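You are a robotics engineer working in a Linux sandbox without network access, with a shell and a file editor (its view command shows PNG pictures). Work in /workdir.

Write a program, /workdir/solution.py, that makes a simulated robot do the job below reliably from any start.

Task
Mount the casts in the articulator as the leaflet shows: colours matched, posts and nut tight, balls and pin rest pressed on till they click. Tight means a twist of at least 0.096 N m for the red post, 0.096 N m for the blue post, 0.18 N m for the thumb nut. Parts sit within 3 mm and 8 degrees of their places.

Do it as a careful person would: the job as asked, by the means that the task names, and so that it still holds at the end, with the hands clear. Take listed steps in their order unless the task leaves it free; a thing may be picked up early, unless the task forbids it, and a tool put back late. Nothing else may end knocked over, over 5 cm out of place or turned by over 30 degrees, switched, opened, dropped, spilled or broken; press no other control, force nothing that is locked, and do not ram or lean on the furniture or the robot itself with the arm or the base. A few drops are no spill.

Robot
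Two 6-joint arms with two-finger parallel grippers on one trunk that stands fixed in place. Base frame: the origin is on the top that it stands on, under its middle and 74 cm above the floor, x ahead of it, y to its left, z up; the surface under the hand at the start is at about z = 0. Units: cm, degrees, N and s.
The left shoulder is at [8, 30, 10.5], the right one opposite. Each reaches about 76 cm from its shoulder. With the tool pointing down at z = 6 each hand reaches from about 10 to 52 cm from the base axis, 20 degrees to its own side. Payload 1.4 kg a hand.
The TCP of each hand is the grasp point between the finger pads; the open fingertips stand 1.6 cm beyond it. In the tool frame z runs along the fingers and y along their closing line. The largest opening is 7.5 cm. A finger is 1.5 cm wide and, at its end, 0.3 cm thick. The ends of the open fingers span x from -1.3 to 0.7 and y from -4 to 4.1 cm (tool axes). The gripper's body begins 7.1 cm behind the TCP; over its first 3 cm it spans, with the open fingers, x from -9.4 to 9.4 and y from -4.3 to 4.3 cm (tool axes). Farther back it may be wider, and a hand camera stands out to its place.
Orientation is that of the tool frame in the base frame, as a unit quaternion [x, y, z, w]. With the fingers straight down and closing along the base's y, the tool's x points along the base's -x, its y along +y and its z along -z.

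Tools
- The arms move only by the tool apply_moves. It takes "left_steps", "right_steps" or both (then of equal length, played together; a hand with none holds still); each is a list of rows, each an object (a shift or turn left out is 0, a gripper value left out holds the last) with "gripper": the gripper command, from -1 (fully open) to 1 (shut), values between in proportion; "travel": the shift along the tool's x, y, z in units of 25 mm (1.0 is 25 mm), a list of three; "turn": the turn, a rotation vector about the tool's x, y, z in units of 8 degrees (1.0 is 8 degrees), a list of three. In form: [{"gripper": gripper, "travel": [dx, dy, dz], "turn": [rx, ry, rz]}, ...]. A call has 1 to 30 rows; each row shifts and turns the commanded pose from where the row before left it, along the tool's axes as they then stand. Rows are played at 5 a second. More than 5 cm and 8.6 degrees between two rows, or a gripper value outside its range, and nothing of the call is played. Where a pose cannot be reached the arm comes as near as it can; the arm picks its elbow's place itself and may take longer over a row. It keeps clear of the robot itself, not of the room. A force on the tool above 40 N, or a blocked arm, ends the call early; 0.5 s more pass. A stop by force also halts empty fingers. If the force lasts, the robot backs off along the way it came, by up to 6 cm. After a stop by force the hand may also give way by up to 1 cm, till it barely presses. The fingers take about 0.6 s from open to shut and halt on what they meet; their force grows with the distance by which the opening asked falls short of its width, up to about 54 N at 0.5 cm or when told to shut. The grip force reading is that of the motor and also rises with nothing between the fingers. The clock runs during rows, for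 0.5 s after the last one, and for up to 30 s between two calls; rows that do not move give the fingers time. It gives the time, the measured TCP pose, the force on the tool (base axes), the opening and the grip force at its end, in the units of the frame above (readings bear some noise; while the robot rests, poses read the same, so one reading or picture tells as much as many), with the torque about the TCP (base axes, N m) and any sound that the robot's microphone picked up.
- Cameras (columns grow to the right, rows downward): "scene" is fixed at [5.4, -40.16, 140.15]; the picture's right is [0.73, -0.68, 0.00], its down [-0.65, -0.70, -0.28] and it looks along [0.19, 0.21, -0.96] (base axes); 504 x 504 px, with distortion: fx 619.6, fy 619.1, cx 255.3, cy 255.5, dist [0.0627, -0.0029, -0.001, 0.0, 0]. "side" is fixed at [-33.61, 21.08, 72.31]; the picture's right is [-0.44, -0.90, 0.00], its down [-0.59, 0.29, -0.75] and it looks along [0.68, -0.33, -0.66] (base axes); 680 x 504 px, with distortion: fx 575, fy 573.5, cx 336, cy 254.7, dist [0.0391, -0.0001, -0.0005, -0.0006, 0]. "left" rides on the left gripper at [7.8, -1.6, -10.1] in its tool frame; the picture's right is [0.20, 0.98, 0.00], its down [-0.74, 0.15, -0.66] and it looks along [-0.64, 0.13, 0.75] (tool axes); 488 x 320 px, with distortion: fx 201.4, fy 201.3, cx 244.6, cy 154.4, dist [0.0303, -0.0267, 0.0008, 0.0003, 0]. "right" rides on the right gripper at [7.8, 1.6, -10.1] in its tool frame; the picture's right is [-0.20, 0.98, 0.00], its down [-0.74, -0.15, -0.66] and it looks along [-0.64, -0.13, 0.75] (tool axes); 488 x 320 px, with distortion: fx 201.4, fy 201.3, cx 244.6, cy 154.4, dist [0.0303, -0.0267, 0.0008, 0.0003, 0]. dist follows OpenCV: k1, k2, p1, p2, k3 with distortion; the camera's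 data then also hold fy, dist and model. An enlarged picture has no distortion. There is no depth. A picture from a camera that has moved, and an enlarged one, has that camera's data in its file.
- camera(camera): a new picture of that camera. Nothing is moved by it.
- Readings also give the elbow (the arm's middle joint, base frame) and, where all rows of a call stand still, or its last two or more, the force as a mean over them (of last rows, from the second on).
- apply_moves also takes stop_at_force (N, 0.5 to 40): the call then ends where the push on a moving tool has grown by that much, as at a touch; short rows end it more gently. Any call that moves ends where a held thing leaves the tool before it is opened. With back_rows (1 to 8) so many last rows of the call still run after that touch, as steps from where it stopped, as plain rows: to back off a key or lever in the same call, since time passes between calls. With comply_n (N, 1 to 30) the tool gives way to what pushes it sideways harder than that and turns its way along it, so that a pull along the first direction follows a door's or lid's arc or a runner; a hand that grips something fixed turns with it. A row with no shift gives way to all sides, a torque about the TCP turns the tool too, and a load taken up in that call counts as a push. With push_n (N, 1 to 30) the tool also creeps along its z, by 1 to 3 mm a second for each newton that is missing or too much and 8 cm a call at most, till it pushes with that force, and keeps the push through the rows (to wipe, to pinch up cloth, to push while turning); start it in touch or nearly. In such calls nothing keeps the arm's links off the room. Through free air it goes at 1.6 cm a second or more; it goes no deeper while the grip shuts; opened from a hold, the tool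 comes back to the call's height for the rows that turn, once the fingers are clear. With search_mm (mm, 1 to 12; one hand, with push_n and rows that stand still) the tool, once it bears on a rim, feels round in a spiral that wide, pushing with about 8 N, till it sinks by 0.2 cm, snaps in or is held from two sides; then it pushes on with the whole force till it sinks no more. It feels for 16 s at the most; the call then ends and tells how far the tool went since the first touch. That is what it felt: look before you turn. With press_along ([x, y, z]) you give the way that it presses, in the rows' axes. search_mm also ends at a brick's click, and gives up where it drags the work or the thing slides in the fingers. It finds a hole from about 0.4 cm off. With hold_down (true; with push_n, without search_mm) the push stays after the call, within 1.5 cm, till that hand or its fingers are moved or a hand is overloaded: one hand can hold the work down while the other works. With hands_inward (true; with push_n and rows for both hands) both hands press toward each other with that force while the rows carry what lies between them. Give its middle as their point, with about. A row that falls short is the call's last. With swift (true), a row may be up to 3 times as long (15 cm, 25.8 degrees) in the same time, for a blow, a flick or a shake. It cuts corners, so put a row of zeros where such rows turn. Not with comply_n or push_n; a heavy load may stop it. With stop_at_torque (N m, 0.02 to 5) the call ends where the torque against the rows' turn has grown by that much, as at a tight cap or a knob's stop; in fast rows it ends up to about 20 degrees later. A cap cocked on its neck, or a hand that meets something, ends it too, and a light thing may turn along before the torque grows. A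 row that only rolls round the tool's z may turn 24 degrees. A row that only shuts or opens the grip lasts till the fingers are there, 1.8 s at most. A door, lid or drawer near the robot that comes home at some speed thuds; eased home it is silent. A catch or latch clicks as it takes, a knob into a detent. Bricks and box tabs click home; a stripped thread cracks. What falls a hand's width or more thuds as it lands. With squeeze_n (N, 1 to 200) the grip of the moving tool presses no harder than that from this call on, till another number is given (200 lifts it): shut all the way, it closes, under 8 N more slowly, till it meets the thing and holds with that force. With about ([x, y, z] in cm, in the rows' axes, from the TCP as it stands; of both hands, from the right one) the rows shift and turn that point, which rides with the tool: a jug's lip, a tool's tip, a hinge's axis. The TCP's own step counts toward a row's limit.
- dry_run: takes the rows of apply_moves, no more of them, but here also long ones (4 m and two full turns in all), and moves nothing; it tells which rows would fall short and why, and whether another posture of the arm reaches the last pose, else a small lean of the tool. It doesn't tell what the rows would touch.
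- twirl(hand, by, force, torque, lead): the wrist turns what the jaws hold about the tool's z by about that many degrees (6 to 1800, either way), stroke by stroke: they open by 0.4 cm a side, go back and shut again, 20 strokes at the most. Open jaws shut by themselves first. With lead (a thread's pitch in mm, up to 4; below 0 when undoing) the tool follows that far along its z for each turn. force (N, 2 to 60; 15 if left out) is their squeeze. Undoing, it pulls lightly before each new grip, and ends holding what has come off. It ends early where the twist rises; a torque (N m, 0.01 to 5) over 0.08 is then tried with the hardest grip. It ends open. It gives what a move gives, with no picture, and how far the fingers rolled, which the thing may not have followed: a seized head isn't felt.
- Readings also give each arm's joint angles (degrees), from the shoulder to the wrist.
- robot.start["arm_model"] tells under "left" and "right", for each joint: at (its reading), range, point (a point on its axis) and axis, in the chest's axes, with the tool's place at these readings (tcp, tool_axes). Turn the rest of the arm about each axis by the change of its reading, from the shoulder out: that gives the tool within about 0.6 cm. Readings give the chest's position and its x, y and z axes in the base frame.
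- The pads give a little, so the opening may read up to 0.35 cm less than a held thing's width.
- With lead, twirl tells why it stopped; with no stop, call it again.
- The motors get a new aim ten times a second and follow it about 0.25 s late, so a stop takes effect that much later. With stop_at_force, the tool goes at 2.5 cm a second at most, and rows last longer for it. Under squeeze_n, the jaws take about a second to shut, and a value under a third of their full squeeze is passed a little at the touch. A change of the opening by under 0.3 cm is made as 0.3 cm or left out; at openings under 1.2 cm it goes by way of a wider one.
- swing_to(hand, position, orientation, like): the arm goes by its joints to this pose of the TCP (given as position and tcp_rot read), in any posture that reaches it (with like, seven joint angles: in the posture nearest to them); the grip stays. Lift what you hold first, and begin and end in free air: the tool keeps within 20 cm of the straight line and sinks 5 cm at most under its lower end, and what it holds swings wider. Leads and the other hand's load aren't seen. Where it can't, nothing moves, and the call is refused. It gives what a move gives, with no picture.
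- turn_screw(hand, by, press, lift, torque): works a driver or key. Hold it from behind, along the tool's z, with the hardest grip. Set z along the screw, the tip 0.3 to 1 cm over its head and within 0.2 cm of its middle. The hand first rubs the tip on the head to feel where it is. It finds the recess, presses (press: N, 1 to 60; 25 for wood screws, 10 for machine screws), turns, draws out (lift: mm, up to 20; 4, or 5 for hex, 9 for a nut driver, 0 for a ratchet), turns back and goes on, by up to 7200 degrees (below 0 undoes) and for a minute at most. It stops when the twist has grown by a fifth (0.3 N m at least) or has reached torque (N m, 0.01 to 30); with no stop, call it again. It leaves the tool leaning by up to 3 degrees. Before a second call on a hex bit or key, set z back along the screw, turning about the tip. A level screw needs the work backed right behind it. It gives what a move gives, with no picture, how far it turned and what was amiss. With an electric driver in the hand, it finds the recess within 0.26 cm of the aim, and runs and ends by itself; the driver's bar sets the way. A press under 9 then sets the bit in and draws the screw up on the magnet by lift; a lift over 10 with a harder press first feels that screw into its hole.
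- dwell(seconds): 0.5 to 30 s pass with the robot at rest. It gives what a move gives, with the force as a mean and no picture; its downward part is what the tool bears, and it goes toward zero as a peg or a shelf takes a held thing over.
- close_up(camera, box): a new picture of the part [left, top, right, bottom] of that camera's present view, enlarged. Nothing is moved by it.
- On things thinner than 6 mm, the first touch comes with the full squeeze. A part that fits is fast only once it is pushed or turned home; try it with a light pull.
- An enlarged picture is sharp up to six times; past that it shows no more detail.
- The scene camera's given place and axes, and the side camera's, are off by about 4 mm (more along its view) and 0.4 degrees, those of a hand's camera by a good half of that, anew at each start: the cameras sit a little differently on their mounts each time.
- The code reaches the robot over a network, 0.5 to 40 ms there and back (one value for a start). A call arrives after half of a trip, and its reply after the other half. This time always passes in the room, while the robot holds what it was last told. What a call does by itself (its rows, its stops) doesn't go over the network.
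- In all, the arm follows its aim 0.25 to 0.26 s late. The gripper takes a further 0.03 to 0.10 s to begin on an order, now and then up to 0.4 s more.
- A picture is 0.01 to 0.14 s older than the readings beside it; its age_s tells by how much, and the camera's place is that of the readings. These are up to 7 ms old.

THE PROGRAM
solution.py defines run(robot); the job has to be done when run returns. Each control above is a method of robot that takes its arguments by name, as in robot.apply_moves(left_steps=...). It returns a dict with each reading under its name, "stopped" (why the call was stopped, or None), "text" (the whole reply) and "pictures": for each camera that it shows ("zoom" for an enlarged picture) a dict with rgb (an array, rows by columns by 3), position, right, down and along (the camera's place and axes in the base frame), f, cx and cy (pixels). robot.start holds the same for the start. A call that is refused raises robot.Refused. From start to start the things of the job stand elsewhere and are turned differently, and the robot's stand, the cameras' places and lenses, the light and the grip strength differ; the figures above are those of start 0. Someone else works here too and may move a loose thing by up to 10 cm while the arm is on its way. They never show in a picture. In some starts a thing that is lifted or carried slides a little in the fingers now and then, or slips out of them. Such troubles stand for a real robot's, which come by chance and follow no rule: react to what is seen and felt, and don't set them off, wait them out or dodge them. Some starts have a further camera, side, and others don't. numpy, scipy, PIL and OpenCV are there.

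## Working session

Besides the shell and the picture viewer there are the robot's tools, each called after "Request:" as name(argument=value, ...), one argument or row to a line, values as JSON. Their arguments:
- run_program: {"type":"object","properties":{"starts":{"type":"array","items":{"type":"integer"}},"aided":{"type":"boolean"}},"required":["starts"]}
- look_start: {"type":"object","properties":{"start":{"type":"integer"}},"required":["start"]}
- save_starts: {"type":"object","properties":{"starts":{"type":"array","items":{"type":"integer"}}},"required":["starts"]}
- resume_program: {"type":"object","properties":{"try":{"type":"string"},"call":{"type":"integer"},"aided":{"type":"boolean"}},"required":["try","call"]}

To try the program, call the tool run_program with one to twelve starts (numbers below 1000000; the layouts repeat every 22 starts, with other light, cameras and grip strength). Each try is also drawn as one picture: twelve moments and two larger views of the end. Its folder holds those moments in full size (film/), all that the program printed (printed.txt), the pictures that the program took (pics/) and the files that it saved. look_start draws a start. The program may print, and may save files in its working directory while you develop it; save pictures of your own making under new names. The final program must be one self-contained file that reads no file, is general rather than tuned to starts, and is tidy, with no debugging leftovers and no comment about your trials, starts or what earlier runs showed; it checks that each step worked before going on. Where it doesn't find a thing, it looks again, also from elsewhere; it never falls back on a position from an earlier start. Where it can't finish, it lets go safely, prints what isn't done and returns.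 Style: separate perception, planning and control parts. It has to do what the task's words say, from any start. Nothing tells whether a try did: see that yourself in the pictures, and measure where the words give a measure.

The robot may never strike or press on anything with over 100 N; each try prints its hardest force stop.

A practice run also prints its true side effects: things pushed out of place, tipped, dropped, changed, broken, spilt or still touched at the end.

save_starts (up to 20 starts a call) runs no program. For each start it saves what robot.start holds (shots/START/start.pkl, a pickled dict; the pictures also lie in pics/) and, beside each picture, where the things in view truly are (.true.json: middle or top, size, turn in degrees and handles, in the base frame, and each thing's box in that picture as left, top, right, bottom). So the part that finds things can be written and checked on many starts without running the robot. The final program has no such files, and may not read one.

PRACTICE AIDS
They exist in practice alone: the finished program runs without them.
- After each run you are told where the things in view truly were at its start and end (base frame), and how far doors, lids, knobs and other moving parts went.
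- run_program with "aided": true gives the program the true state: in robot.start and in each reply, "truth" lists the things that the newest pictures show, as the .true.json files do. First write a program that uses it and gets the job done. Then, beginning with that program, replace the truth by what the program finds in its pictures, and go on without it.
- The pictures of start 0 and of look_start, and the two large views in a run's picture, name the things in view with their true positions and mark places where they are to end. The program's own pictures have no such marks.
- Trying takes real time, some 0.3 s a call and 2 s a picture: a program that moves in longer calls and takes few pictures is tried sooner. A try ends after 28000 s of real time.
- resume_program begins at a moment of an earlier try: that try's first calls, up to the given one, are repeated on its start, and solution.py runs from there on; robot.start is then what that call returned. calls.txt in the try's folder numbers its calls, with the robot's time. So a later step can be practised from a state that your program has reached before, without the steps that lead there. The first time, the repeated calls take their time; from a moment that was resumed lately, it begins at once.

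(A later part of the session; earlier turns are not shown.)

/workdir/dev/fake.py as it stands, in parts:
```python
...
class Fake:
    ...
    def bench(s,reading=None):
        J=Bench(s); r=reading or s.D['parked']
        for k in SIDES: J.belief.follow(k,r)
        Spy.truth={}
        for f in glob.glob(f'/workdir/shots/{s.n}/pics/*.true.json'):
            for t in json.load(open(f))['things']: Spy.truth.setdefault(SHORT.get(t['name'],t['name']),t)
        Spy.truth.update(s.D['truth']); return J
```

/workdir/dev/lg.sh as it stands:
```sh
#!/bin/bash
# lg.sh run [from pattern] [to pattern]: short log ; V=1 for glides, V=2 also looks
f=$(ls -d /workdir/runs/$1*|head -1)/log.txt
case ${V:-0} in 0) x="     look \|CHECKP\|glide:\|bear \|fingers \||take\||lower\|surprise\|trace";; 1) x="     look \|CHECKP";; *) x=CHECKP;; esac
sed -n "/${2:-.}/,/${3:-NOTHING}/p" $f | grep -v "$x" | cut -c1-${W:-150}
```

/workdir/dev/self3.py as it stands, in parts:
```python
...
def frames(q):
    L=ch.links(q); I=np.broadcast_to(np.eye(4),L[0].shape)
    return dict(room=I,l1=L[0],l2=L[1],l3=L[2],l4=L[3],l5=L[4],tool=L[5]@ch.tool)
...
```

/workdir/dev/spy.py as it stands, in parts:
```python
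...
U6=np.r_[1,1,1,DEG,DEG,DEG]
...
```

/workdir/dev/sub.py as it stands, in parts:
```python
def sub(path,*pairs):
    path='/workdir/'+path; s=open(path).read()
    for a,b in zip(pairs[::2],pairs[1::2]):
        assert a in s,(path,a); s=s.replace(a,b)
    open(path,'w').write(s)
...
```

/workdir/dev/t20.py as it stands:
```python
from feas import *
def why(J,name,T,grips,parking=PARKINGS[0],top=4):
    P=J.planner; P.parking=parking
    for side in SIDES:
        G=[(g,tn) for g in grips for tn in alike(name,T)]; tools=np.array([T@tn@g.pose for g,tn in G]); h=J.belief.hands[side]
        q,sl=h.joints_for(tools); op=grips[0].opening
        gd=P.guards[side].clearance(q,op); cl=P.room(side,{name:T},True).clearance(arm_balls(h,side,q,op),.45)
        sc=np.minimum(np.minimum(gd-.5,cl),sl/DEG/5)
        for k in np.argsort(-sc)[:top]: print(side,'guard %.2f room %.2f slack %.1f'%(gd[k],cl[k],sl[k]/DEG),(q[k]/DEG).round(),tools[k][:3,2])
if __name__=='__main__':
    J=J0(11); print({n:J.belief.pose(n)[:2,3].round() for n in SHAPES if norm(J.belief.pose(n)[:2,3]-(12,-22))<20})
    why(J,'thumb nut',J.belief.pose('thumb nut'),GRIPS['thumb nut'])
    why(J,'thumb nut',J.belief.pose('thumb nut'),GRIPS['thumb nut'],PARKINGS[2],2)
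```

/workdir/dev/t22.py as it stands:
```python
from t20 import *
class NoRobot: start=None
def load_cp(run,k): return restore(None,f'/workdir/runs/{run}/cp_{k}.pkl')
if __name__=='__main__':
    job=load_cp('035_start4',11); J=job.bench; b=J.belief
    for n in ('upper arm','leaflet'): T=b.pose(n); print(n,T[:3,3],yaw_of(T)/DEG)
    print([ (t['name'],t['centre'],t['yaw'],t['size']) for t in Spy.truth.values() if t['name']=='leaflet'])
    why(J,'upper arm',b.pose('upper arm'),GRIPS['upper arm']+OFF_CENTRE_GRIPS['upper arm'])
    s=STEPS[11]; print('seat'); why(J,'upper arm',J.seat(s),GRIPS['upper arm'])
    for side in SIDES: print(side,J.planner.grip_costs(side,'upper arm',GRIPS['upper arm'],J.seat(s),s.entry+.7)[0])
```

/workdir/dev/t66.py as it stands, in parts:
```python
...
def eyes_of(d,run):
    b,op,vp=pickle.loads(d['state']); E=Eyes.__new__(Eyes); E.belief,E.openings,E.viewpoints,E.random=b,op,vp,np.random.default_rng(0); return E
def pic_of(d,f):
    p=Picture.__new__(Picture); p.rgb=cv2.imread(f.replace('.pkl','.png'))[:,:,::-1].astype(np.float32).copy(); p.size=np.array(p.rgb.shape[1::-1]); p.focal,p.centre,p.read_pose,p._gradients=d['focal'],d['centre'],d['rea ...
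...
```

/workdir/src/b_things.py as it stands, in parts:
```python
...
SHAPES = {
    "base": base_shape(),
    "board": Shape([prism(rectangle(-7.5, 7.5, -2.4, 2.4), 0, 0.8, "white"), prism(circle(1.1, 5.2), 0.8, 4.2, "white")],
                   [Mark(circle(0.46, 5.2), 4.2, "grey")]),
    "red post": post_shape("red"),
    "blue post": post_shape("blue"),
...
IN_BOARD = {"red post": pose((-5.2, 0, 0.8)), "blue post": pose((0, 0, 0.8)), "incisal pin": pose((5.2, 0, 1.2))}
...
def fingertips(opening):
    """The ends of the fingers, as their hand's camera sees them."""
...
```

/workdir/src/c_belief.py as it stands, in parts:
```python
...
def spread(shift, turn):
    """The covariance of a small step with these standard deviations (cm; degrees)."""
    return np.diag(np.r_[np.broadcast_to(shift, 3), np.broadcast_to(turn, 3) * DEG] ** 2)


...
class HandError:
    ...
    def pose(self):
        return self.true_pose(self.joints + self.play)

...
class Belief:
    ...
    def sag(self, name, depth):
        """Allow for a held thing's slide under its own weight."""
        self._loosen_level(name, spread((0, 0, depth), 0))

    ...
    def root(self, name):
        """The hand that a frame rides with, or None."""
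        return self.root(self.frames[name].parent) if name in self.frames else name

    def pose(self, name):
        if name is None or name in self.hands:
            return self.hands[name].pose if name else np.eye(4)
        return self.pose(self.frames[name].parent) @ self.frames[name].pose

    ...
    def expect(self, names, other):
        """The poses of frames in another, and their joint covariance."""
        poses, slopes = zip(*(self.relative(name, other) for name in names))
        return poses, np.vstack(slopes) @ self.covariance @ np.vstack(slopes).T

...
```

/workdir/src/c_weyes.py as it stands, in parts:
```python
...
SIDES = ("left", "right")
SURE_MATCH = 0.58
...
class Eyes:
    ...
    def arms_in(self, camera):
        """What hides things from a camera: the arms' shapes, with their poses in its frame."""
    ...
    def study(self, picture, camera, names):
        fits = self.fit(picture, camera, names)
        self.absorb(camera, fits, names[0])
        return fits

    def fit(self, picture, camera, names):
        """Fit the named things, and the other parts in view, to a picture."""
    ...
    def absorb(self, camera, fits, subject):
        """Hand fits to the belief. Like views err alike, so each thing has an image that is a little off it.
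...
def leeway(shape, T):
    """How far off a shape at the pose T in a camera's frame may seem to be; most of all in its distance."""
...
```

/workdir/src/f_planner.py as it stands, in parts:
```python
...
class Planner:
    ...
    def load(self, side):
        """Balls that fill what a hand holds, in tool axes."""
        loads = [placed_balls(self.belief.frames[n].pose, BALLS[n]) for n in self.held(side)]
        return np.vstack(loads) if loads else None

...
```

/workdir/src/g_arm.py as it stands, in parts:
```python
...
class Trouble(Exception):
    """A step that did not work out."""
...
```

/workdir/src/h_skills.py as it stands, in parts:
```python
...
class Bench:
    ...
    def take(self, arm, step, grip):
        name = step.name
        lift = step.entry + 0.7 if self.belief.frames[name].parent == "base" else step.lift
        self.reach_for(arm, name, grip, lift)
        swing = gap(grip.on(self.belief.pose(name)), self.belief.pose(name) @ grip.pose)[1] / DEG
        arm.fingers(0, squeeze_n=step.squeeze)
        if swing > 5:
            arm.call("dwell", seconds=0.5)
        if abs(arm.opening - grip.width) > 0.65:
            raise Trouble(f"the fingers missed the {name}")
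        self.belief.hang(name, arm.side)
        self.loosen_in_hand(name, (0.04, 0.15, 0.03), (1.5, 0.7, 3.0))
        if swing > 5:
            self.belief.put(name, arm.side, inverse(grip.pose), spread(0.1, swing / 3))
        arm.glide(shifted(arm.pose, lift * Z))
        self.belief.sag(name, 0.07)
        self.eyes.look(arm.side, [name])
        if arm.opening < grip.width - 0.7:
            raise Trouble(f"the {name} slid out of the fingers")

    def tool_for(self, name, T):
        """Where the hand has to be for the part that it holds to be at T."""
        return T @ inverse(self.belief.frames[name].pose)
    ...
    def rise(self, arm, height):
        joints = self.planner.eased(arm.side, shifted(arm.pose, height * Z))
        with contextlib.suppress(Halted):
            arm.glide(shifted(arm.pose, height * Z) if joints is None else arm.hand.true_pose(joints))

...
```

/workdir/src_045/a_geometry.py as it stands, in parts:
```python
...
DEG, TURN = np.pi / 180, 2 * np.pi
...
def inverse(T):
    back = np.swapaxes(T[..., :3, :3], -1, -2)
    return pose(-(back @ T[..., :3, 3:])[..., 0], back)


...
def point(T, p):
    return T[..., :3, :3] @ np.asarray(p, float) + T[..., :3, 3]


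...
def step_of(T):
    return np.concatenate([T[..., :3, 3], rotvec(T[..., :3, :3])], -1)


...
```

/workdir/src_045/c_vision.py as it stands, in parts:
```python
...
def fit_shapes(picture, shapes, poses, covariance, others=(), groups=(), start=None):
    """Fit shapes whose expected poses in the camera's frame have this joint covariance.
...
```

```bash
cd /workdir && V=2 W=200 dev/lg.sh 047_start187 "^.709 " "^.76[0-9] " | head -70
```

```text
[709 886s]     look l upper arm m0.80 l97 d0.06 | orange plate m0.63 l9 d0.05 | red ball m0.46 l1 d0.04 | blue ball m0.33 l1 d0.05 | base m0.75 l19 d0.09
[709 886s]    astray 0.06 0.01 0.3
[709 886s] DONE upper arm cpu 142 02:45
[709 886s]    = upper arm: true xy [0.02 0.07] z [10.8, 12.5] yaw 0 tilt 0 | belief [-0.06  0.1   0.01] yaw 0.2 tilt 0.1
[709 886s] do incisal pin
[710 886s]    plan leg(left grip(tilt -30) [41.52 12.67  2.7 ] c4.1 last) -14.999999999999998
[710 886s] ||take left incisal pin grip(tilt -30)
[712 890s]     look l incisal pin m0.43 l19 d1.25
[714 893s]     look l incisal pin m0.14 l22 d0.09
[714 893s] |||||TROUBLE in sight : the incisal pin is not where it was @ ['sight']
[714 893s] |recover incisal pin the incisal pin is not where it was
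[715 895s]    astray 25.22 -1.46 1.7
[716 896s]    fingers 3.98 0.0 {}
[717 897s] ||find [board]
[718 897s]       at truth board shows 0.05 score 0.51 top [ 0.68 86.7  19.54  3.72]
[721 897s]      surprise board as scene sees it 22
[721 897s]      surprise board as scene sees it 22
[721 897s]      surprise board as scene sees it 22
[721 897s]      surprise board as scene sees it 21
[721 897s]       confirm scene board FALSE off 47.4 score 0.66 ['best 0.73(array([0.35, 0.99], dtype=float32), np.float64(0.6679177420975808))', 'row 0.73 m0.77 l4']
[721 897s]    search scene 1 lost []
[722 897s]     look s incisal pin m0.00 l0 d0.09
[722 897s] ||find [incisal pin]
[723 897s]       at truth incisal pin shows 0.00 score 0.60 top [  0.79  18.8  -38.     4.71]
[726 897s]    search scene 1 lost ['incisal pin']
[727 897s]       at truth incisal pin shows 0.43 score 0.53 top None
[727 897s]    search left 1 lost ['incisal pin']
[729 913s]       at truth incisal pin shows 0.00 score 0.58 top [  0.8   18.8  -38.     4.71]
[732 913s]    search scene 1 lost ['incisal pin']
[734 918s]       at truth incisal pin shows 1.00 score 0.75 top [  0.8   18.8  -38.     4.71]
[737 918s]    search scene 1 lost ['incisal pin']
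[739 924s]       at truth incisal pin shows 1.00 score 0.75 top [  0.8   18.8  -38.     4.71]
[742 924s]    search scene 1 lost ['incisal pin']
[744 931s]       at truth incisal pin shows 1.00 score 0.75 top [  0.8   18.8  -38.     4.71]
[747 931s]    search scene 1 lost ['incisal pin']
[748 937s]    look down on [36. 36.  0.] left
[749 937s]       at truth incisal pin shows 1.00 score 0.72 top [ 0.89 69.9  18.    5.76]
[752 937s]    search left 1 lost ['incisal pin']
[753 942s]    look down on [ 20. -40.   0.] left
[754 942s]       at truth incisal pin shows 0.00 score 0.40 top [  0.96  48.9  -19.8    3.32]
[757 942s]    search left 1 lost ['incisal pin']
[758 946s]    look down on [76.  4.  0.] left
[759 946s]       at truth incisal pin shows 0.00 score 0.40 top None
[759 946s]    search left 1 lost ['incisal pin']
[760 949s]    look down on [44. 40.  0.] left
```

```bash
cd /workdir && cat src/c_xfinder.py
```

```text
# ======================================================================================
# Perception: finding things on the table
# ======================================================================================

# Logarithms of red over green, of blue over green and of brightness, each against the table's: means, deviations.
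COLOURS = {
    "table": ((0, 0.01, -0.1), (0.045, 0.055, 0.45)),
    "white": ((-0.135, 0.14, 0.68), (0.05, 0.055, 0.42)),
    "grey": ((-0.13, 0.145, 0.35), (0.06, 0.06, 0.48)),
    "black": ((-0.11, 0.14, -0.52), (0.07, 0.08, 0.42)),
    "slate": ((-0.3, 0.28, 0.1), (0.08, 0.08, 0.4)),
    "red": ((0.66, 0.1, -0.15), (0.27, 0.08, 0.4)),
    "pink": ((0.69, 0.21, 0.02), (0.16, 0.06, 0.35)),
    "orange": ((0.38, -0.43, 0.07), (0.1, 0.16, 0.35)),
    "yellow": ((-0.04, -0.22, 0.3), (0.045, 0.08, 0.35)),
    "green": ((-0.75, -0.26, -0.08), (0.22, 0.1, 0.35)),
    "blue": ((-0.5, 0.58, -0.06), (0.22, 0.18, 0.4)),
}
DRAB = np.isin(list(COLOURS), ("white", "grey", "black", "slate"))
WORKSPACE = np.array([(-12.0, -66.0), (92.0, 70.0)])
TABLE_MIDDLE = np.array([(8.0, -22.0), (44.0, 32.0)])
GLANCES = np.vstack([Z, unit(level(circle(0.55)[::5], 1))])


def shades(rgb):
    logs = np.log(rgb + 6)
    return np.stack([logs[..., 0] - logs[..., 1], logs[..., 2] - logs[..., 1], logs.mean(-1)], -1)


def commonest_shade(samples, start):
    """The middle of the crowd of shades whose hue is near that of start."""
    for width in (0.1, 0.06):
        start = np.average(samples, 0, np.exp(-(norm((samples - start)[:, :2]) / width) ** 2) + 1e-9)
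    return start


@dataclass
class Probes:
    """Points in and around a thing that show the same colour from most directions above it."""
    points: np.ndarray
    colours: np.ndarray
    weights: np.ndarray
    size: float

    def core(self):
        """The indices of the innermost probes of each of the thing's own colours."""
        order = np.argsort(norm(self.points[:, :2]))
        return np.concatenate([order[self.colours[order] == k][:2] for k in np.unique(self.colours) if k])


def make_probes(parts, blur):
    """Probes for shapes at poses (shape, pose) that stand together on the table, for a picture with this blur (cm)."""
    corners = np.vstack([carry(T, shape.corners) for shape, T in parts])
    size = norm(corners[:, :2]).max()
    random, border = np.random.default_rng(0), 0.9 + 0.1 * size
    inner = np.vstack([carry(T, random.dirichlet(np.full(len(s.corners), 2 / len(s.corners)), 150) @ s.corners)
                       for shape, T in parts for s in shape.solids]
                      + [carry(T, level(random.dirichlet(np.ones(len(m.outline)), 20) @ m.outline, m.z))
                         for shape, T in parts for m in shape.marks])
    edges = np.vstack([carry(T, shape.points) for shape, T in parts])
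    edges = random.choice(edges[edges[:, 2] < 12], 400)
    around = edges + level(circle(border), 0)[random.integers(ROUND, size=len(edges))] * random.uniform(0.5, 1, (len(edges), 1))
    points, seen = np.vstack([inner, around]), []
    for glance, aside in zip(np.vstack([GLANCES] * 2), level(circle(blur + 0.02 * size), 0)[::2]):
        eye = 150 * glance
        ends = points + aside
        ends = eye + (ends - eye) * eye[2] / (eye[2] - ends[:, 2:])
        shares, colours = zip(*(shape.colours_seen(point(inverse(T), eye), carry(inverse(T), ends)) for shape, T in parts))
        seen.append(np.where(np.isfinite(shares).any(0), np.array(colours)[np.argmin(shares, 0), np.arange(len(ends))], "table"))
    chosen, colours, weights = [], [], []
    for k, colour in enumerate(COLOURS):
        steady = (np.array(seen) == colour).mean(0)
        fine = np.flatnonzero(steady > 0.8)
        picks = spread_evenly(points[fine], size + (26 if colour == "table" else 14), 2 * blur + 0.04 * size)
        chosen += fine[picks].tolist()
        colours += [k] * len(picks)
        weights += [max(len(picks), 1) ** -0.6] * len(picks)
    return Probes(points[chosen], np.array(colours), np.array(weights) / sum(weights), size)


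def spread_evenly(points, count, apart):
    """The indices of up to so many points that lie as far apart as can be."""
    picks, away = [], np.full(len(points), np.inf)
    while len(picks) < count and away.max(initial=0) > apart:
        picks.append(int(away.argmax()))
        away = np.minimum(away, norm(points - points[picks[-1]]))
    return picks


class View:
    """A picture as maps of how well each colour fits, with the robot's arms left blank."""
    BLANK = 0.4

    def __init__(self, picture, where, arms, table=None):
        self.picture, self.back = picture, inverse(where)
        self.covered, core = (np.any([self._silhouette(*arm, size) for arm in arms], 0) for size in (1.2, 0.6))
        shade = shades(cv2.GaussianBlur(picture.rgb, (0, 0), 0.6))
        if table is None:
            spots = level(grid_of(TABLE_MIDDLE, 1.0), 0)
            spots = spots[self.shows(spots)]
            samples = shade[self._pixels(spots)[:2]] if len(spots) > 100 else shade[::3, ::3].reshape(-1, 3)
            self.table = commonest_shade(samples, np.median(samples, 0))
        else:
            self.table = commonest_shade(shade[::3, ::3].reshape(-1, 3), table)
        shade = (shade - self.table).astype(np.float32)
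        likely = np.array([(1 + (((shade - np.float32(mean)) / np.float32(deviation)) ** 2).sum(-1) / 6) ** -4.5
                           for mean, deviation in COLOURS.values()])
        self.maps = likely / (0.8 * likely.max(0) + 0.2 * likely + 0.004)
        self.drab = self.maps[~DRAB].max(0) < 0.5
        patches = cv2.connectedComponents((self.covered & self.drab).astype(np.uint8), connectivity=4)[1]
        self.maps[:, np.isin(patches, np.unique(patches[core & self.drab]))] = self.BLANK

    def _patch(self, corners, margin=0.0):
        """The pixels that a convex body with these corners in the camera's frame covers, with a margin in cm."""
        mask = np.zeros(self.picture.rgb.shape[:2], np.uint8)
        if corners[:, 2].min() > 1:
            pixels = self.picture.project(corners[:, None] + level(circle(margin)[::3], 0)).reshape(-1, 2)
            cv2.fillConvexPoly(mask, cv2.convexHull(pixels.round().astype(np.int32)), 1)
        return mask > 0

    def _silhouette(self, shape, T, size):
        """The pixels that a part of the robot covers, with its balls at this share of their size."""
        if not isinstance(shape, Blob):
            return np.any([self._patch(carry(T, solid.corners)) for solid in shape.solids], 0)
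        mask, centres = np.zeros(self.picture.rgb.shape[:2], np.uint8), carry(T, shape.balls[:, :3])
        for pixel, depth, radius in zip(self.picture.project(centres), centres[:, 2], size * shape.balls[:, 3]):
            if depth > 2 * radius:
                cv2.circle(mask, pixel.astype(int).tolist(), int(self.picture.focal * radius / depth), 1, -1)
        return mask > 0

    def hide(self, name, T):
        """Make background of a thing that is at the pose T in the room; what lies on it in another colour stays."""
        shape, T = SHAPES[name], self.back @ T
        pieces = [(s.corners, s.colour) for s in shape.solids] + [(level(m.outline, m.z), m.colour) for m in shape.marks]
        for corners, colour in pieces:
            self.covered |= self._patch(carry(T, corners))
            patch = self._patch(carry(T, corners), 0.3)
            own = (self.maps[list(COLOURS).index(colour)][patch] > 0.2) | self.drab[patch] | (name in SCENERY)
            patch[patch] = own
            self.maps[:, patch] = self.BLANK
            self.maps[0, patch] = 0.8

    def _pixels(self, points):
        seen = carry(self.back.astype(np.float32), points.astype(np.float32))
        pixels = self.picture.project(seen)
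        columns, rows = np.moveaxis(np.round(pixels).clip(0, self.picture.size - 1).astype(int), -1, 0)
        return rows, columns, self.picture.inside(pixels, 0) & (seen[..., 2] > 2)

    def fitness(self, points, colours):
        """How well these colours fit at points of the room."""
        rows, columns, inside = self._pixels(points)
        return np.where(inside, self.maps[colours, rows, columns], self.BLANK)

    def score(self, probes, spots, yaw):
        """How well a thing fits at each spot (x, y) with this yaw."""
        return self.fitness(level(spots, 0)[:, None] + probes.points @ rot(yaw * Z).T, probes.colours) @ probes.weights

    def by_colour(self, probes, row):
        """How well each of a thing's own colours fits where a row (score, x, y, yaw) puts it, and all of them."""
        fitness, own = self.fitness(carry(flat_pose(*row[1:]), probes.points), probes.colours), probes.colours > 0
        each = [fitness[probes.colours == k].mean() for k in np.unique(probes.colours[own])]
        return np.array(each), np.average(fitness[own], weights=probes.weights[own])

    def shows(self, points):
        """Whether points of the room are sure to be in plain view."""
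        rows, columns, inside = self._pixels(points)
        return inside & ~self.covered[rows, columns]

    def suspects(self, probes, spots, yaws):
        """How well a thing fits at the likelier of these spots: rows of score, x, y and yaw, the best first."""
        places, core = level(spots, 0)[:, None], probes.core()
        places = places[self.fitness(places + probes.points[core] * Z, probes.colours[core]).max(1) > self.BLANK - 0.02]
        if len(places) > 1500:
            places = places[(self.fitness(places + level(circle(probes.size + 2)[::4], 0), 0) > 0.6).sum(1) > 1]
        rows, own = [], probes.weights * (probes.colours > 0)
        for yaw in yaws:
            fitness = self.fitness(places + probes.points @ rot(yaw * Z).T, probes.colours)
            seen = fitness @ own > 0.52 * own.sum()
            rows.append(np.c_[fitness[seen] @ probes.weights, places[seen, 0, :2], np.full(seen.sum(), yaw)])
        rows = np.vstack(rows)
        return rows[np.argsort(-rows[:, 0])[:20000]]


class Area:
    """A convex part of the ground plan."""

    def __init__(self, points):
        hull = ConvexHull(points[:, :2])
        self.corners, self.sides = level(hull.points[hull.vertices], 0), hull.equations

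    def depth(self, points):
        """How far points lie inside."""
        return -(points[..., :2] @ self.sides[:, :2].T + self.sides[:, 2]).max(-1)


def bare_table(view):
    """The spots at which a view shows wide stretches of table."""
    spots = level(grid_of([(-90, -90), (90, 90)], 1.0), 0).reshape(180, 180, 3)
    bare = cv2.erode((view.fitness(spots, 0) > 0.7).astype(np.uint8), np.ones((3, 3)))
    patches = cv2.connectedComponents(bare, connectivity=4)[1]
    return spots[(np.bincount(patches.ravel())[patches] > 150) & (bare > 0)]


def grid_of(bounds, step):
    return np.stack(np.meshgrid(*(np.arange(low, high, step) for low, high in np.transpose(bounds))), -1).reshape(-1, 2)


def distinct(rows, count, apart, turned_by=np.inf):
    """The first few rows (score, x, y, yaw) that differ by a distance or a turn."""
    out = []
    while len(rows) and len(out) < count:
        out.append(rows[0])
        rows = rows[(norm(rows[:, 1:3] - rows[0, 1:3]) > apart) | (np.abs(wrap(rows[:, 3] - rows[0, 3])) > turned_by)]
    return out


class Finder:
    """Searches whole pictures for things by their colours, and makes sure of each by its edges in a closer view."""
    SPOTS = level(grid_of(WORKSPACE, 2.0), 0)

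    def __init__(self, belief, eyes):
        self.belief, self.eyes = belief, eyes
        self.promise, self.explained = np.ones(len(self.SPOTS)), np.zeros(len(self.SPOTS), bool)
        self.table = Area(np.array([np.zeros(3)] + [hand.chain.foot for hand in belief.hands.values()]))
        for name in SHAPES:
            belief.lose(name)
        for name, T in IN_BOARD.items():
            belief.put(name, "board", T, spread((0.1, 0.1, 0.05), (0.7, 0.7, 0)))

    def family(self, name):
        """A thing and what rides on it."""
        return [name] + [n for n in SHAPES if self.belief.frames[n].parent == name]

    def probes(self, name, stance, blur):
        return make_probes([(SHAPES[n], stance @ self.belief.relative(n, name)[0]) for n in self.family(name)], blur)

    def loose(self):
        """The things that ride on nothing, the largest first."""
        return sorted((n for n in SHAPES if self.belief.frames[n].parent is None), key=lambda n: -SHAPES[n].radius)

    def smaller(self, name):
        return self.loose()[self.loose().index(name) + 1:]

    def view(self, picture, camera, shown, table=None):
        """A view in which all things but those shown are hidden; a whole picture needs no shade of the table."""
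        view = View(picture, self.belief.pose(f"{camera} camera"), self.eyes.arms_in(camera), table)
        if camera == "scene" and table is None:
            self.table = Area(np.vstack([self.table.corners, bare_table(view)]))
        for name in self.belief.known(SHAPES):
            if not any(name in self.family(one) for one in shown):
                view.hide(name, self.belief.pose(name))
        return view

    def around(self, spots, width):
        """Weights for all spots that fall off with the distance from each of these."""
        return np.exp(-(norm((self.SPOTS - spots[..., None, :])[..., :2]) / width) ** 2)

    def lose(self, name):
        """Give up a thing's place; the search for it will begin around there."""
        if self.belief.known([name]):
            self.promise = self.promise.clip(1) + 50 * self.around(self.belief.pose(name)[:3, 3], 10)
        self.belief.lose(name)

    def unexplained(self, spots):
        """How much of the table around each spot has never been seen bare, or under a known thing."""
        return self.around(spots, 10) @ (~self.explained & (self.table.depth(self.SPOTS) > 2))

    def next_spot(self):
        """The spot on the table around which a look promises the most."""
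        spots = self.SPOTS[self.table.depth(self.SPOTS) > -4]
        spots = spots[(spots[:, :2] % 4 == 0).all(1)] if len(spots) > 100 else spots
        spot = spots[(self.around(spots, 7) @ (self.promise * (self.table.depth(self.SPOTS) > -8))).argmax()]
        self.promise *= 1 - 0.9 * self.around(spot, 9)
        return spot

    def search(self, camera, names, bounds=WORKSPACE):
        """Look for things in all that a camera sees of the ground within bounds; returns those that stay lost.

        A piece of a thing can pass for a smaller one, so the larger ones have the first claim.
        """
        names = set(names)
        overview = self.view(self.eyes.whole_picture(camera), camera, self.loose())
        near = norm(self.SPOTS - inverse(overview.back)[:3, 3]) < (np.inf if camera == "scene" else 45)
        self.promise[overview.shows(self.SPOTS) & near] *= 0.6
        for name in self.loose():
            if name in names and self.seek(overview, camera, name, bounds):
                overview.back = inverse(self.belief.pose(f"{camera} camera"))
                names.update(n for n in self.belief.known(self.smaller(name))
                             if (self.heights_under(n, [name]) > 0.1).mean() > 0.4)
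            for n in self.belief.known(self.family(name)):
                overview.hide(n, self.belief.pose(n))
        self.explained |= near & (overview.fitness(self.SPOTS, 0) > 0.6)
        return [name for name in self.loose() if name in names and not self.belief.known([name])]

    def seek(self, overview, camera, name, bounds):
        """Whether a thing is at one of the spots that look the most like it in a view."""
        suspects = []
        for stance in stances(name):
            probes = self.probes(name, stance, 0.3)
            spots = grid_of(bounds, 0.35 + 0.06 * probes.size)
            rows = overview.suspects(probes, spots[self.table.depth(spots) > -12], yaws_for(probes.size, 1.0))
            suspects += [(row, stance) for row in distinct(plausible(name, rows), 3, probes.size) if row[0] > 0.6]
        suspects.sort(key=lambda suspect: -suspect[0][0])
        if any(self.confirm(camera, name, stance, row, overview.table) for row, stance in suspects[:5]):
            return True
        self.belief.lose(name)
        for row, _ in suspects[:1 * (camera == "scene" and name not in SCENERY)]:
            self.promise += 50 * (row[0] - 0.6) * self.around(level(row[None, 1:3], 0)[0], 3)
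        return False

    def heights_under(self, name, others):
        """How high other things, with what rides on them, stand under the inner part of a thing."""
        shape = SHAPES[name]
        ends = carry(self.belief.pose(name), np.vstack([0.8 * shape.corners + 0.2 * shape.centre, shape.centre])) * (1, 1, 0)
        eye, shares = ends[-1] + 100 * Z, np.ones(len(ends))
        for other in self.belief.known(n for one in others if one not in SCENERY for n in self.family(one)):
            back = inverse(self.belief.pose(other))
            if norm(point(back, ends[-1])) < 25:
                shares = np.minimum(shares, SHAPES[other].colours_seen(point(back, eye), carry(back, ends))[0])
        return 100 * (1 - shares)

    def suppose(self, camera, name, stance, row):
        """Believe a thing to rest where a row (score, x, y, yaw) from a camera's picture says, maybe on another."""
        size, frame, T = SHAPES[name].radius, f"{camera} camera", flat_pose(*row[1:]) @ stance
        self.belief.put(name, None, T, spread(0.5, 2) if name in SCENERY else spread(0.01, 0.1))
        heights = self.heights_under(name, set(self.loose()) - {name, *self.smaller(name)})
        if name in SEATS and 0.5 < heights.max() < 2.5:
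            eye = self.belief.pose(frame)[:3, 3]
            lift = (eye - T[:3, 3]) / eye[2] * heights[heights > 0.1].mean() * min(2 * (heights > 0.1).mean(), 1)
            self.belief.put(name, None, shifted(T, lift), spread(0.4, 6))
        self.belief.stir(name, 10, np.clip(16 / size, 5, 12) * (name not in ROUND_PARTS or lies(stance)))
        T = self.belief.relative(name, frame)[0]
        sight = unit(inverse(T)[:3, 3])
        across = (np.eye(3) - np.outer(sight, sight)) / (0.15 + 0.05 * size) ** 2
        self.belief.absorb([(name, frame, T, block_diag(across, np.zeros((3, 3))), np.zeros(6))])

    def confirm(self, camera, name, stance, row, table):
        """Take a closer look at a suspect; where it is the thing, the belief learns its place."""
        family, probes = self.family(name), self.probes(name, stance, 0.06)
        self.suppose(camera, name, stance, row)
        picture = self.eyes.picture(camera, np.vstack([carry(self.belief.pose(n), SHAPES[n].corners) for n in family]), 3.0)
        view, reach = self.view(picture, camera, [name, *self.smaller(name)], table), 1 + 0.1 * probes.size
        rows = view.suspects(probes, grid_of([row[1:3] - reach, row[1:3] + reach], reach / 10), yaws_for(probes.size, 0.2))
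        rows, tried = plausible(name, rows), []
        for row in distinct(rows, 1 if name in ROUND_PARTS and not lies(stance) else 5, np.inf, 25 * DEG):
            each, own = view.by_colour(probes, row)
            if row[0] > max(rows[0, 0] - 0.1, 0.66) and own > 0.62 and ("plate" not in name or each.min() > 0.45):
                self.suppose(camera, name, stance, row)
                fits = self.eyes.fit(picture, camera, family)
                match = np.average([fits[n].match for n in family], weights=[fits[n].length + 1e-6 for n in family])
                if fits[name].good and match > max(0.45, 1.35 - row[0]) or "ball" in name and row[0] > 0.78:
                    tried.append((match + row[0], row, fits))
                if match > 0.7:
                    break
        if tried:
            _, row, fits = max(tried, key=lambda t: t[0])
            self.suppose(camera, name, stance, row)
            self.eyes.absorb(camera, fits, name)
        return bool(tried)

    def check_dip(self, camera, name):
        """A ball on its side mostly lies level, but may have dipped onto its head: believe what matches better."""
        T = self.belief.pose(name)
        picture = self.eyes.picture(camera, carry(T, SHAPES[name].corners), 1.2)

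        def suppose(dipped):
            lying = lying_pose(name, *point(T, SHAPES[name].centre)[:2], np.arctan2(T[1, 2], T[0, 2]), 17 * dipped)
            self.belief.put(name, None, lying @ flat_pose(0, 0, yaw_of(inverse(lying) @ T)), spread(0.01, 0.1))
            self.belief.stir(name, 0.25, 4)

        tried = []
        for dipped in (False, True):
            suppose(dipped)
            fits = self.eyes.fit(picture, camera, [name])
            tried.append((fits[name].match - 0.05 * dipped, fits))
        fits = max(tried, key=lambda t: t[0])[1]
        suppose((self.belief.pose(f"{camera} camera") @ fits[name].pose)[2, 2] < -np.sin(9 * DEG))
        self.eyes.absorb(camera, fits, name)

    def gone(self, names):
        """Those of the things that the scene camera should see in their places, but doesn't."""
        view = self.view(self.eyes.whole_picture("scene"), "scene", names)
        missing = []
        for name in names:
            T = self.belief.pose(name)
            middle = point(T, SHAPES[name].centre) * (1, 1, 0)
            probes = self.probes(name, shifted(T, -middle), 0.3)
            spots = middle[:2] + grid_of([(-0.6, -0.6), (0.7, 0.7)], 0.3)
            each, _ = view.by_colour(probes, np.r_[0, spots[view.score(probes, spots, 0).argmax()], 0])
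            bare = view.fitness(middle + probes.points[probes.colours > 0], 0).mean()
            if view.shows(middle + probes.points).mean() > 0.8 and each.max() < 0.55 and bare > 0.3:
                if not self.eyes.look("scene", [name])[name].good:
                    missing.append(name)
        return missing


def plausible(name, rows):
    """The rows (score, x, y, yaw) that may be true: the leaflet faces the robot."""
    return rows[np.sin(np.arctan2(rows[:, 2], rows[:, 1]) - rows[:, 3]) > 0.3] if name == "leaflet" else rows


def yaws_for(size, step):
    """Yaws between which the far end of a thing of this size moves by about a step."""
    return np.linspace(0, 2 * np.pi, int(np.clip(2 * np.pi * size / step, 16, 90)), endpoint=False)
```

```bash
cd /workdir && cp -r src src_047 && python3 - <<'E'
import sys; sys.path.insert(0,'dev')
from sub import *
sub('src/c_weyes.py','''        fits = self.fit(picture, camera, names)
        self.absorb(camera, fits, names[0])
        return fits
''','''        fits, subject = self.fit(picture, camera, names), names[0]
        if self.belief.root(subject) == camera and fits[subject].match < SURE_MATCH:
            if self.follow_slide(picture, camera, subject):
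                fits = self.fit(picture, camera, names)
        self.absorb(camera, fits, subject)
        return fits

    def follow_slide(self, picture, camera, name):
        """Whether a held part plainly matches farther down in the fingers; then the belief moves it there."""
        belief, shape = self.belief, SHAPES[name]
        (T,), covariance = belief.expect([name], f"{camera} camera")
        down, arms = -belief.pose(name)[2, :3], self.arms_in(camera)
        covariance = covariance + leeway(shape, T) + block_diag(0.2 ** 2 * np.outer(down, down), np.zeros((3, 3)))
        best = max((fit_shapes(picture, [shape], [T @ pose(slide * down)], covariance, arms)[0]
                    for slide in np.arange(0, 0.5 * shape.radius + 0.4, 0.35)), key=lambda fit: fit.match * fit.good)
        slide = step_of(inverse(T) @ best.pose)[:3] @ down
        if not best.good or best.match < SURE_MATCH or slide < 0.3:
            return False
        belief.frames[name].pose = belief.frames[name].pose @ pose(slide * down)
        belief.sag(name, 0.3)
        return True
''')
sub('src/h_skills.py','''            raise Trouble(f"the {name} slid out of the fingers")
''','''            raise Trouble(f"the {name} slid out of the fingers")
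        if name in IN_BOARD:
            self.rise(arm, 2.5)
''')
E
V=2 W=200 dev/lg.sh 047_start177 "^.29[0-9] " "^.32[2-9] " | head -50;  V=2 W=200 dev/lg.sh 047_start177 "^.68[5-9] " "^.70[2-9] " | head -30
```

```text
[290 448s]     look l base m0.76 l134 d0.03 | beam m0.77 l58 d0.04 | red post m0.91 l1 d0.02 | blue post m0.79 l6 d0.01
[291 450s]    glide: miss [-0.06 -0.04  0.16] F [ 1.7 -1.6  2.8] (8.3, 1)
[292 450s]     look l base m0.80 l133 d0.04 | beam m0.87 l52 d0.03 | red post m0.23 l2 d0.02 | blue post m0.73 l20 d0.02
[292 450s]    sank to 0.02 True [-0. -0.  0.] 8.3 1
[292 450s]    = beam: true xy [-0.14 -0.01] z [8.3, 9.3] yaw -180 tilt 1 | belief [-0.03  0.04  0.02] yaw -0.0 tilt 0.2
[293 451s]    fingers 3.54 0.1 {}
[295 452s]     look l base m0.78 l144 d0.06 | beam m0.77 l65 d0.07 | red post m0.65 l10 d0.06 | blue post m0.78 l18 d0.04
[295 452s]    astray 0.05 -0.00 0.5
[295 452s] DONE beam cpu 74 02:33
[295 452s]    = beam: true xy [-0.14 -0.01] z [8.3, 9.3] yaw -180 tilt 0 | belief [-0.03  0.02  0.  ] yaw -0.0 tilt 0.2
[295 452s] do blue ball
[296 452s]    plan leg(left grip(tilt -70) [26.23  4.5   9.3 ] c6.2 last) -14.999999999999998
[296 452s] ||take left blue ball grip(tilt -70)
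[298 458s]     look l blue ball m0.94 l3 d0.10
[300 461s]     look l blue ball m0.68 l12 d0.37
[302 462s]      surprise blue ball as left sees it 32
[302 462s]     look l blue ball m0.78 l12 d0.28
[303 462s]    dip 90 90
[305 464s] ||||TROUBLE in reach_for : something holds the left hand back @ ['reach_for', 'settle']
[305 464s] |recover blue ball something holds the left hand back
[306 465s]    astray 37.51 -8.42 90.0
[307 466s]    fingers 4.42 0.1 {}
[309 468s]    plan leg(left grip(tilt 70) [26.31  4.51  9.3 ] c6.2 last) -14.999999999999998
[309 468s] ||take left blue ball grip(tilt 70)
[311 473s]     look l blue ball m0.15 l8 d0.44
[313 476s]     look l blue ball m0.12 l13 d1.56
[314 476s]       at truth blue ball shows 1.00 score 0.80 top [ 0.79 20.73 41.19  1.96]
[314 476s]       at truth blue ball shows 1.00 score 0.69 top [ 0.82 26.12 45.61  0.  ]
[318 476s]    search left 1 lost []
[318 476s] |||||TROUBLE in sight : the blue ball lies otherwise than was thought @ ['sight']
[318 476s] |recover blue ball the blue ball lies otherwise than was thought
[319 479s]    astray 36.17 -8.42 90.0
[320 480s]    fingers 4.43 0.1 {}
[322 481s]    plan leg(left grip(tilt 70) [26.31  4.51  9.3 ] c7.1 last) -14.999999999999998
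[686 839s]     look l upper arm m0.92 l75 d0.07
[688 842s]     look l upper arm m0.93 l46 d0.08
[690 843s]     look l upper arm m0.93 l39 d0.02
[694 846s] ||||TROUBLE in reach_for : something holds the left hand back @ ['reach_for', 'settle']
[694 846s] |recover upper arm something holds the left hand back
[695 847s]    astray 27.64 -10.85 136.1
[696 848s]    fingers 4.96 0.0 {}
[698 849s]    plan leg(left grip(tilt -10) [14. -3.  0.] c2.8 relay) -14.999999999999998
[698 849s] ||take left upper arm grip(tilt -10)
[700 854s]     look l upper arm m0.90 l80 d0.06
[702 856s]     look l upper arm m0.92 l47 d0.08
```

```bash
cd /workdir && python3 dev/view.py 047_start177 300,302,303,690 2; ls runs/047_start177 | head -30; sed -n 300,308p runs/047_start177/calls.txt; cat runs/047_start177/printed.txt | head
```

```text
calls.txt
cp_0.pkl
cp_1.pkl
cp_10.pkl
cp_11.pkl
cp_12.pkl
cp_13.pkl
cp_14.pkl
cp_2.pkl
cp_3.pkl
cp_4.pkl
cp_5.pkl
cp_6.pkl
cp_7.pkl
cp_8.pkl
cp_9.pkl
film
film.png
log.txt
looks
pics
printed.txt
solution.py
300 461.2 s close_up
301 462.2 s apply_moves
302 462.2 s close_up
303 462.4 s close_up
304 463.5 s apply_moves
305 464.2 s apply_moves
306 465.2 s dwell
307 466.1 s apply_moves
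308 467.5 s apply_moves
```

View /workdir/pics/m1.png

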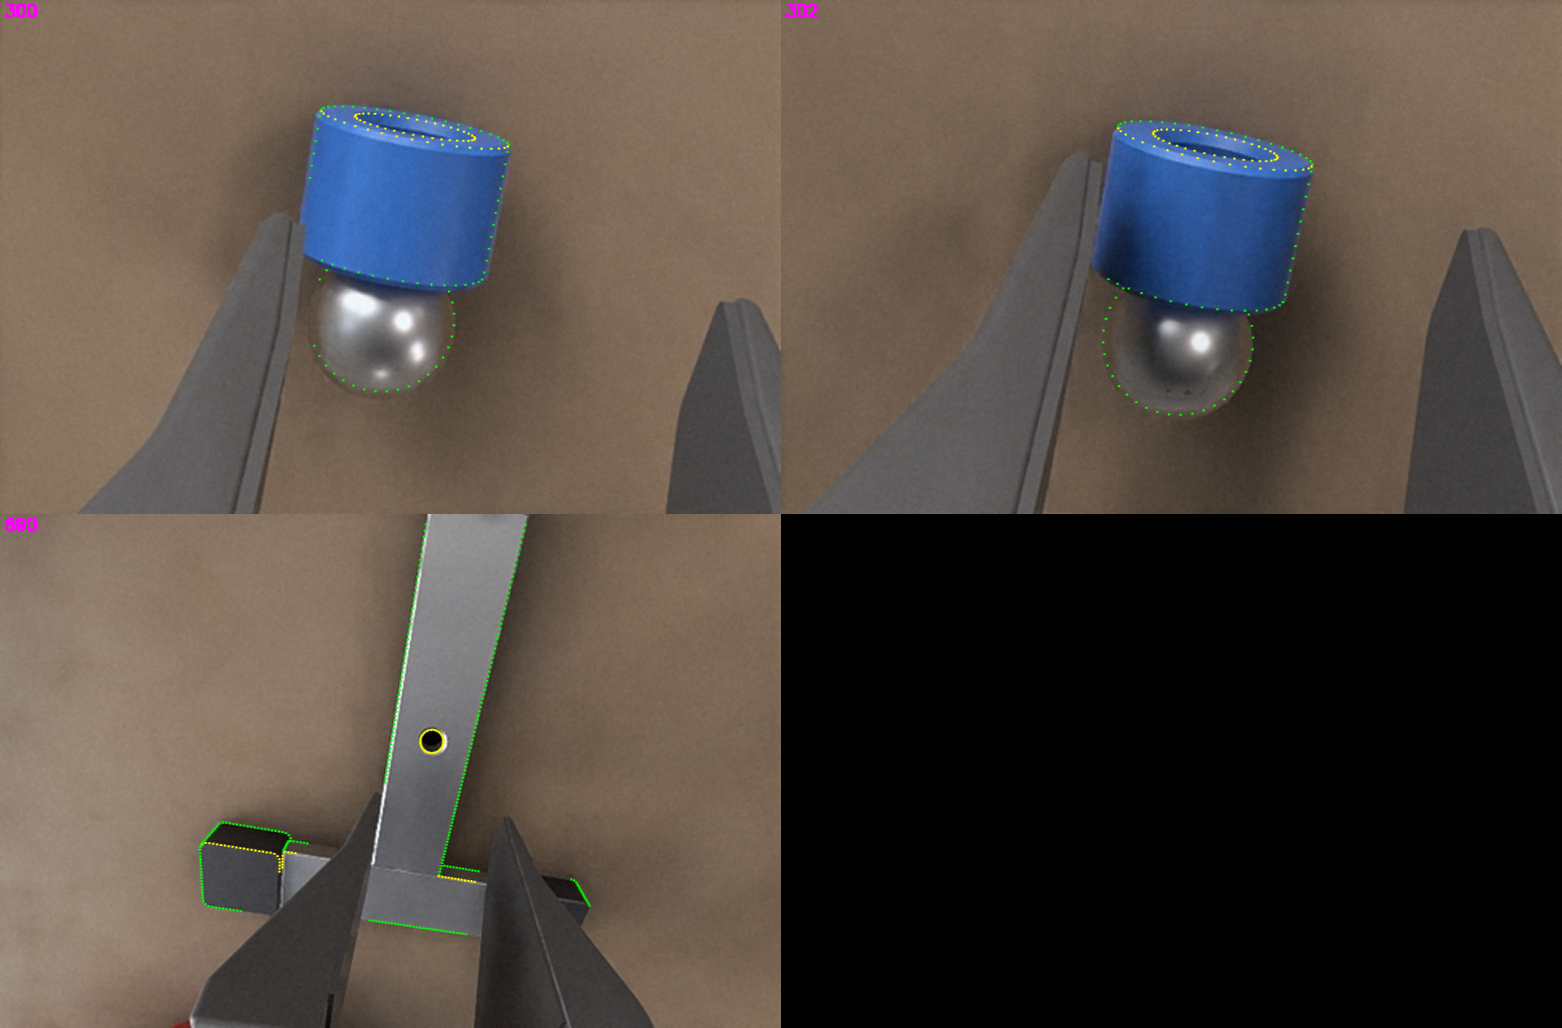

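```bash
cd /workdir && cat > dev/t71.py <<'E'
from t66 import *
run='/workdir/runs/'+sys.argv[1]
for k in sys.argv[2].split(','):
    f=f'{run}/looks/{int(k):04d}.pkl'; d=pickle.load(open(f,'rb')); E=eyes_of(d,run); b=E.belief; n=d['names'][0]; c=d['camera']
    T=b.frames[c+' camera'].pose@d['after'][n]
    print(k,n,'centre in tool',point(T,SHAPES[n].centre),'origin',T[:3,3],'q',b.hands[c].joints/DEG,'tcp',b.pose(c)[:3,3])
    sh=fingertips(E.openings[c]); P,cov=b.expect([c],c+' camera')
    fit,=fit_shapes(pic_of(d,f),[sh],P,cov+spread(.15,.3),groups=[[0]]); print('   fingers m%.2f'%fit.match,step_of(inverse(P[0])@fit.pose)/U6)
E
cd dev; python3 t71.py 047_start177 300,302,688,690,702; grep -E "fingers seen|cal " ../runs/047_start177/log.txt;  V=2 W=200 ./lg.sh 047_start177 "^.702 " "^.71[0-9] " | head -30
```

```text
300 blue ball centre in tool [-1.62 -0.6   4.69] origin [-0.41 -0.6   5.14] q [-66.38  -2.45 128.71  63.83  68.45  62.54] tcp [22.02 42.63  5.81]
   fingers m0.60 [ 0.25 -0.08 -0.17 -0.02  0.02  0.09]
302 blue ball centre in tool [-0.79 -0.55  1.97] origin [ 0.42 -0.55  2.43] q [-66.24   0.46 133.06  56.98  68.43  62.71] tcp [21.95 42.52  3.05]
   fingers m0.50 [ 0.18 -0.04 -0.07 -0.08 -0.01  0.24]
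688 upper arm centre in tool [ 1.99 -0.29  5.32] origin [ 1.47 -0.25  6.04] q [-1.55 46.73 56.6  80.88 78.38 50.33] tcp [48.49 24.87  5.74]
   fingers m0.60 [ 0.05  0.    0.01 -0.02 -0.01  0.04]
690 upper arm centre in tool [ 2.18 -0.6   3.37] origin [ 1.64 -0.59  4.08] q [-1.51 50.01 55.86 81.11 78.62 50.41] tcp [48.38 24.84  3.7 ]
   fingers m0.64 [ 0.06 -0.01 -0.01 -0.01 -0.    0.  ]
702 upper arm centre in tool [ 3.28 -0.46  4.31] origin [ 3.01 -0.46  5.16] q [ 4.67 35.91 72.12 66.94 94.56 56.26] tcp [48.44 24.58  5.59]
   fingers m0.63 [ 0.07  0.   -0.01 -0.02 -0.01  0.02]
[45 73s]    fingers seen m0.62 [ 7.78  1.55 -9.89]
[48 76s]    fingers seen m0.67 [ 7.78  1.56 -9.88]
[51 81s]    fingers seen m0.69 [ 7.79  1.56 -9.89]
[52 81s]    cal [-0.86 -0.05 -0.18] [ 0.17 -0.48 -0.09 -0.29 -0.16 -3.19 -1.11  6.26] mount [ 7.79  1.57 -9.89]
[55 88s]    fingers seen m0.61 [  7.81  -1.9  -10.17]
[58 92s]    fingers seen m0.67 [  7.8   -1.91 -10.19]
[61 96s]    fingers seen m0.63 [  7.8   -1.9  -10.21]
[62 96s]    cal [ 0.37 -0.35  0.03] [-0.2  -0.26  0.41 -0.24 -0.02 -0.16  3.77 -3.02] mount [  7.83  -1.91 -10.2 ]
[702 856s]     look l upper arm m0.92 l47 d0.08
[704 857s]     look l upper arm m0.92 l38 d0.03
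[708 860s]     look l upper arm m0.87 l36 d0.07
[708 860s]   truth upper arm [46.5, 22.0, 0.8] yaw -41.0 tilt 0 [0.0, 1.6] belief [47.06 22.37  0.79] yaw -40.9 tilt 0.1
[709 862s]    fingers 2.37 34.8 {'squeeze_n': 40}
[711 862s]     look l upper arm m0.90 l36 d0.09
```

```bash
cd /workdir/dev && cat > t72.py <<'E'
from t22 import *
import glob
for run in sorted(glob.glob(f'/workdir/runs/{sys.argv[1]}*')):
    D={s:[] for s in SIDES}
    for k in range(1,15):
        try: job=load_cp(run.split('/')[-1],k)
        except FileNotFoundError: continue
        for s in SIDES: D[s].append(job.bench.arms[s].droop/DEG)
    for s in SIDES: print(run[-12:],s[0],'min',np.min(D[s],0),'max',np.max(D[s],0))
E
python3 t72.py 047
```

```text
047_start176 l min [-0.04  0.   -0.46  0.    0.    0.  ] max [0.   0.01 0.   0.4  0.08 0.19]
047_start176 r min [-0.02 -0.35 -1.15 -0.77 -0.46  0.  ] max [0.93 0.73 0.04 0.82 0.03 1.05]
047_start177 l min [-0.64 -0.2  -0.69  0.02 -0.15 -0.95] max [-0.23  0.26  0.3   0.41  0.16 -0.16]
047_start177 r min [-0.09 -0.2  -1.49 -0.27 -0.17 -0.02] max [0.2  1.03 0.12 0.6  0.33 0.2 ]
047_start179 l min [-0.31 -0.72  0.12 -0.55 -0.84 -0.13] max [ 0.09  0.    0.64 -0.1   0.4   0.24]
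047_start179 r min [ 0.    0.   -0.21  0.   -0.05 -0.09] max [0.05 0.08 0.   0.13 0.   0.  ]
047_start180 l min [ 0.08 -0.61 -1.39  0.16 -0.4   0.17] max [ 1.42  0.6  -0.05  1.5   1.1   1.16]
047_start180 r min [ 0.   -0.22  0.    0.   -0.13  0.  ] max [0.   0.   0.03 0.01 0.   0.07]
047_start184 l min [-0.1  -0.23 -1.4  -0.43 -0.44 -0.06] max [ 1.03  1.11 -0.02  0.79  0.27  1.19]
047_start184 r min [ 0.   -0.46 -0.25 -0.04 -0.25 -0.08] max [0.23 0.1  0.07 0.26 0.   0.13]
047_start185 l min [-0.65 -0.67 -0.35 -1.03 -0.42 -0.66] max [0.23 0.15 0.98 0.26 0.04 0.2 ]
047_start185 r min [-0.19  0.   -0.66 -0.09 -0.07 -0.2 ] max [0.03 0.44 0.   0.38 0.06 0.12]
047_start186 l min [-0.63 -0.26 -0.5  -0.84 -0.44 -0.79] max [-0.22  0.95  0.8  -0.15  0.14 -0.17]
047_start186 r min [ 0.   -0.33 -0.21 -0.68 -0.04  0.  ] max [0.21 0.04 0.   0.   0.21 0.25]
047_start187 l min [-0.    0.13 -1.5   0.43 -0.14 -0.12] max [ 0.35  1.13 -0.63  1.18  0.36  0.47]
047_start187 r min [ 0.   -0.46 -0.15  0.    0.    0.  ] max [0.08 0.   0.14 0.1  0.19 0.12]
047_start188 l min [-0.55  0.27 -1.46 -0.64 -0.4  -0.72] max [-0.09  0.95 -0.51  0.26  0.4   0.03]
047_start188 r min [-0.01 -0.4  -0.37 -0.39 -0.25 -0.02] max [0.2  0.21 0.27 0.03 0.55 0.3 ]
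047_start189 l min [-1.35 -0.51 -0.29 -0.98 -1.02 -1.41] max [-0.33  0.28  0.71  0.22 -0.12 -0.09]
047_start189 r min [ 0.    0.    0.   -0.35  0.    0.  ] max [0.02 0.15 0.1  0.   0.08 0.08]
047_start196 l min [-0.93 -0.4  -1.5  -0.51 -0.34 -1.04] max [0.23 0.8  0.29 1.   0.61 0.41]
047_start196 r min [-0.06 -0.31 -0.52  0.   -0.21  0.  ] max [0.37 0.27 0.   0.38 0.   0.39]
```

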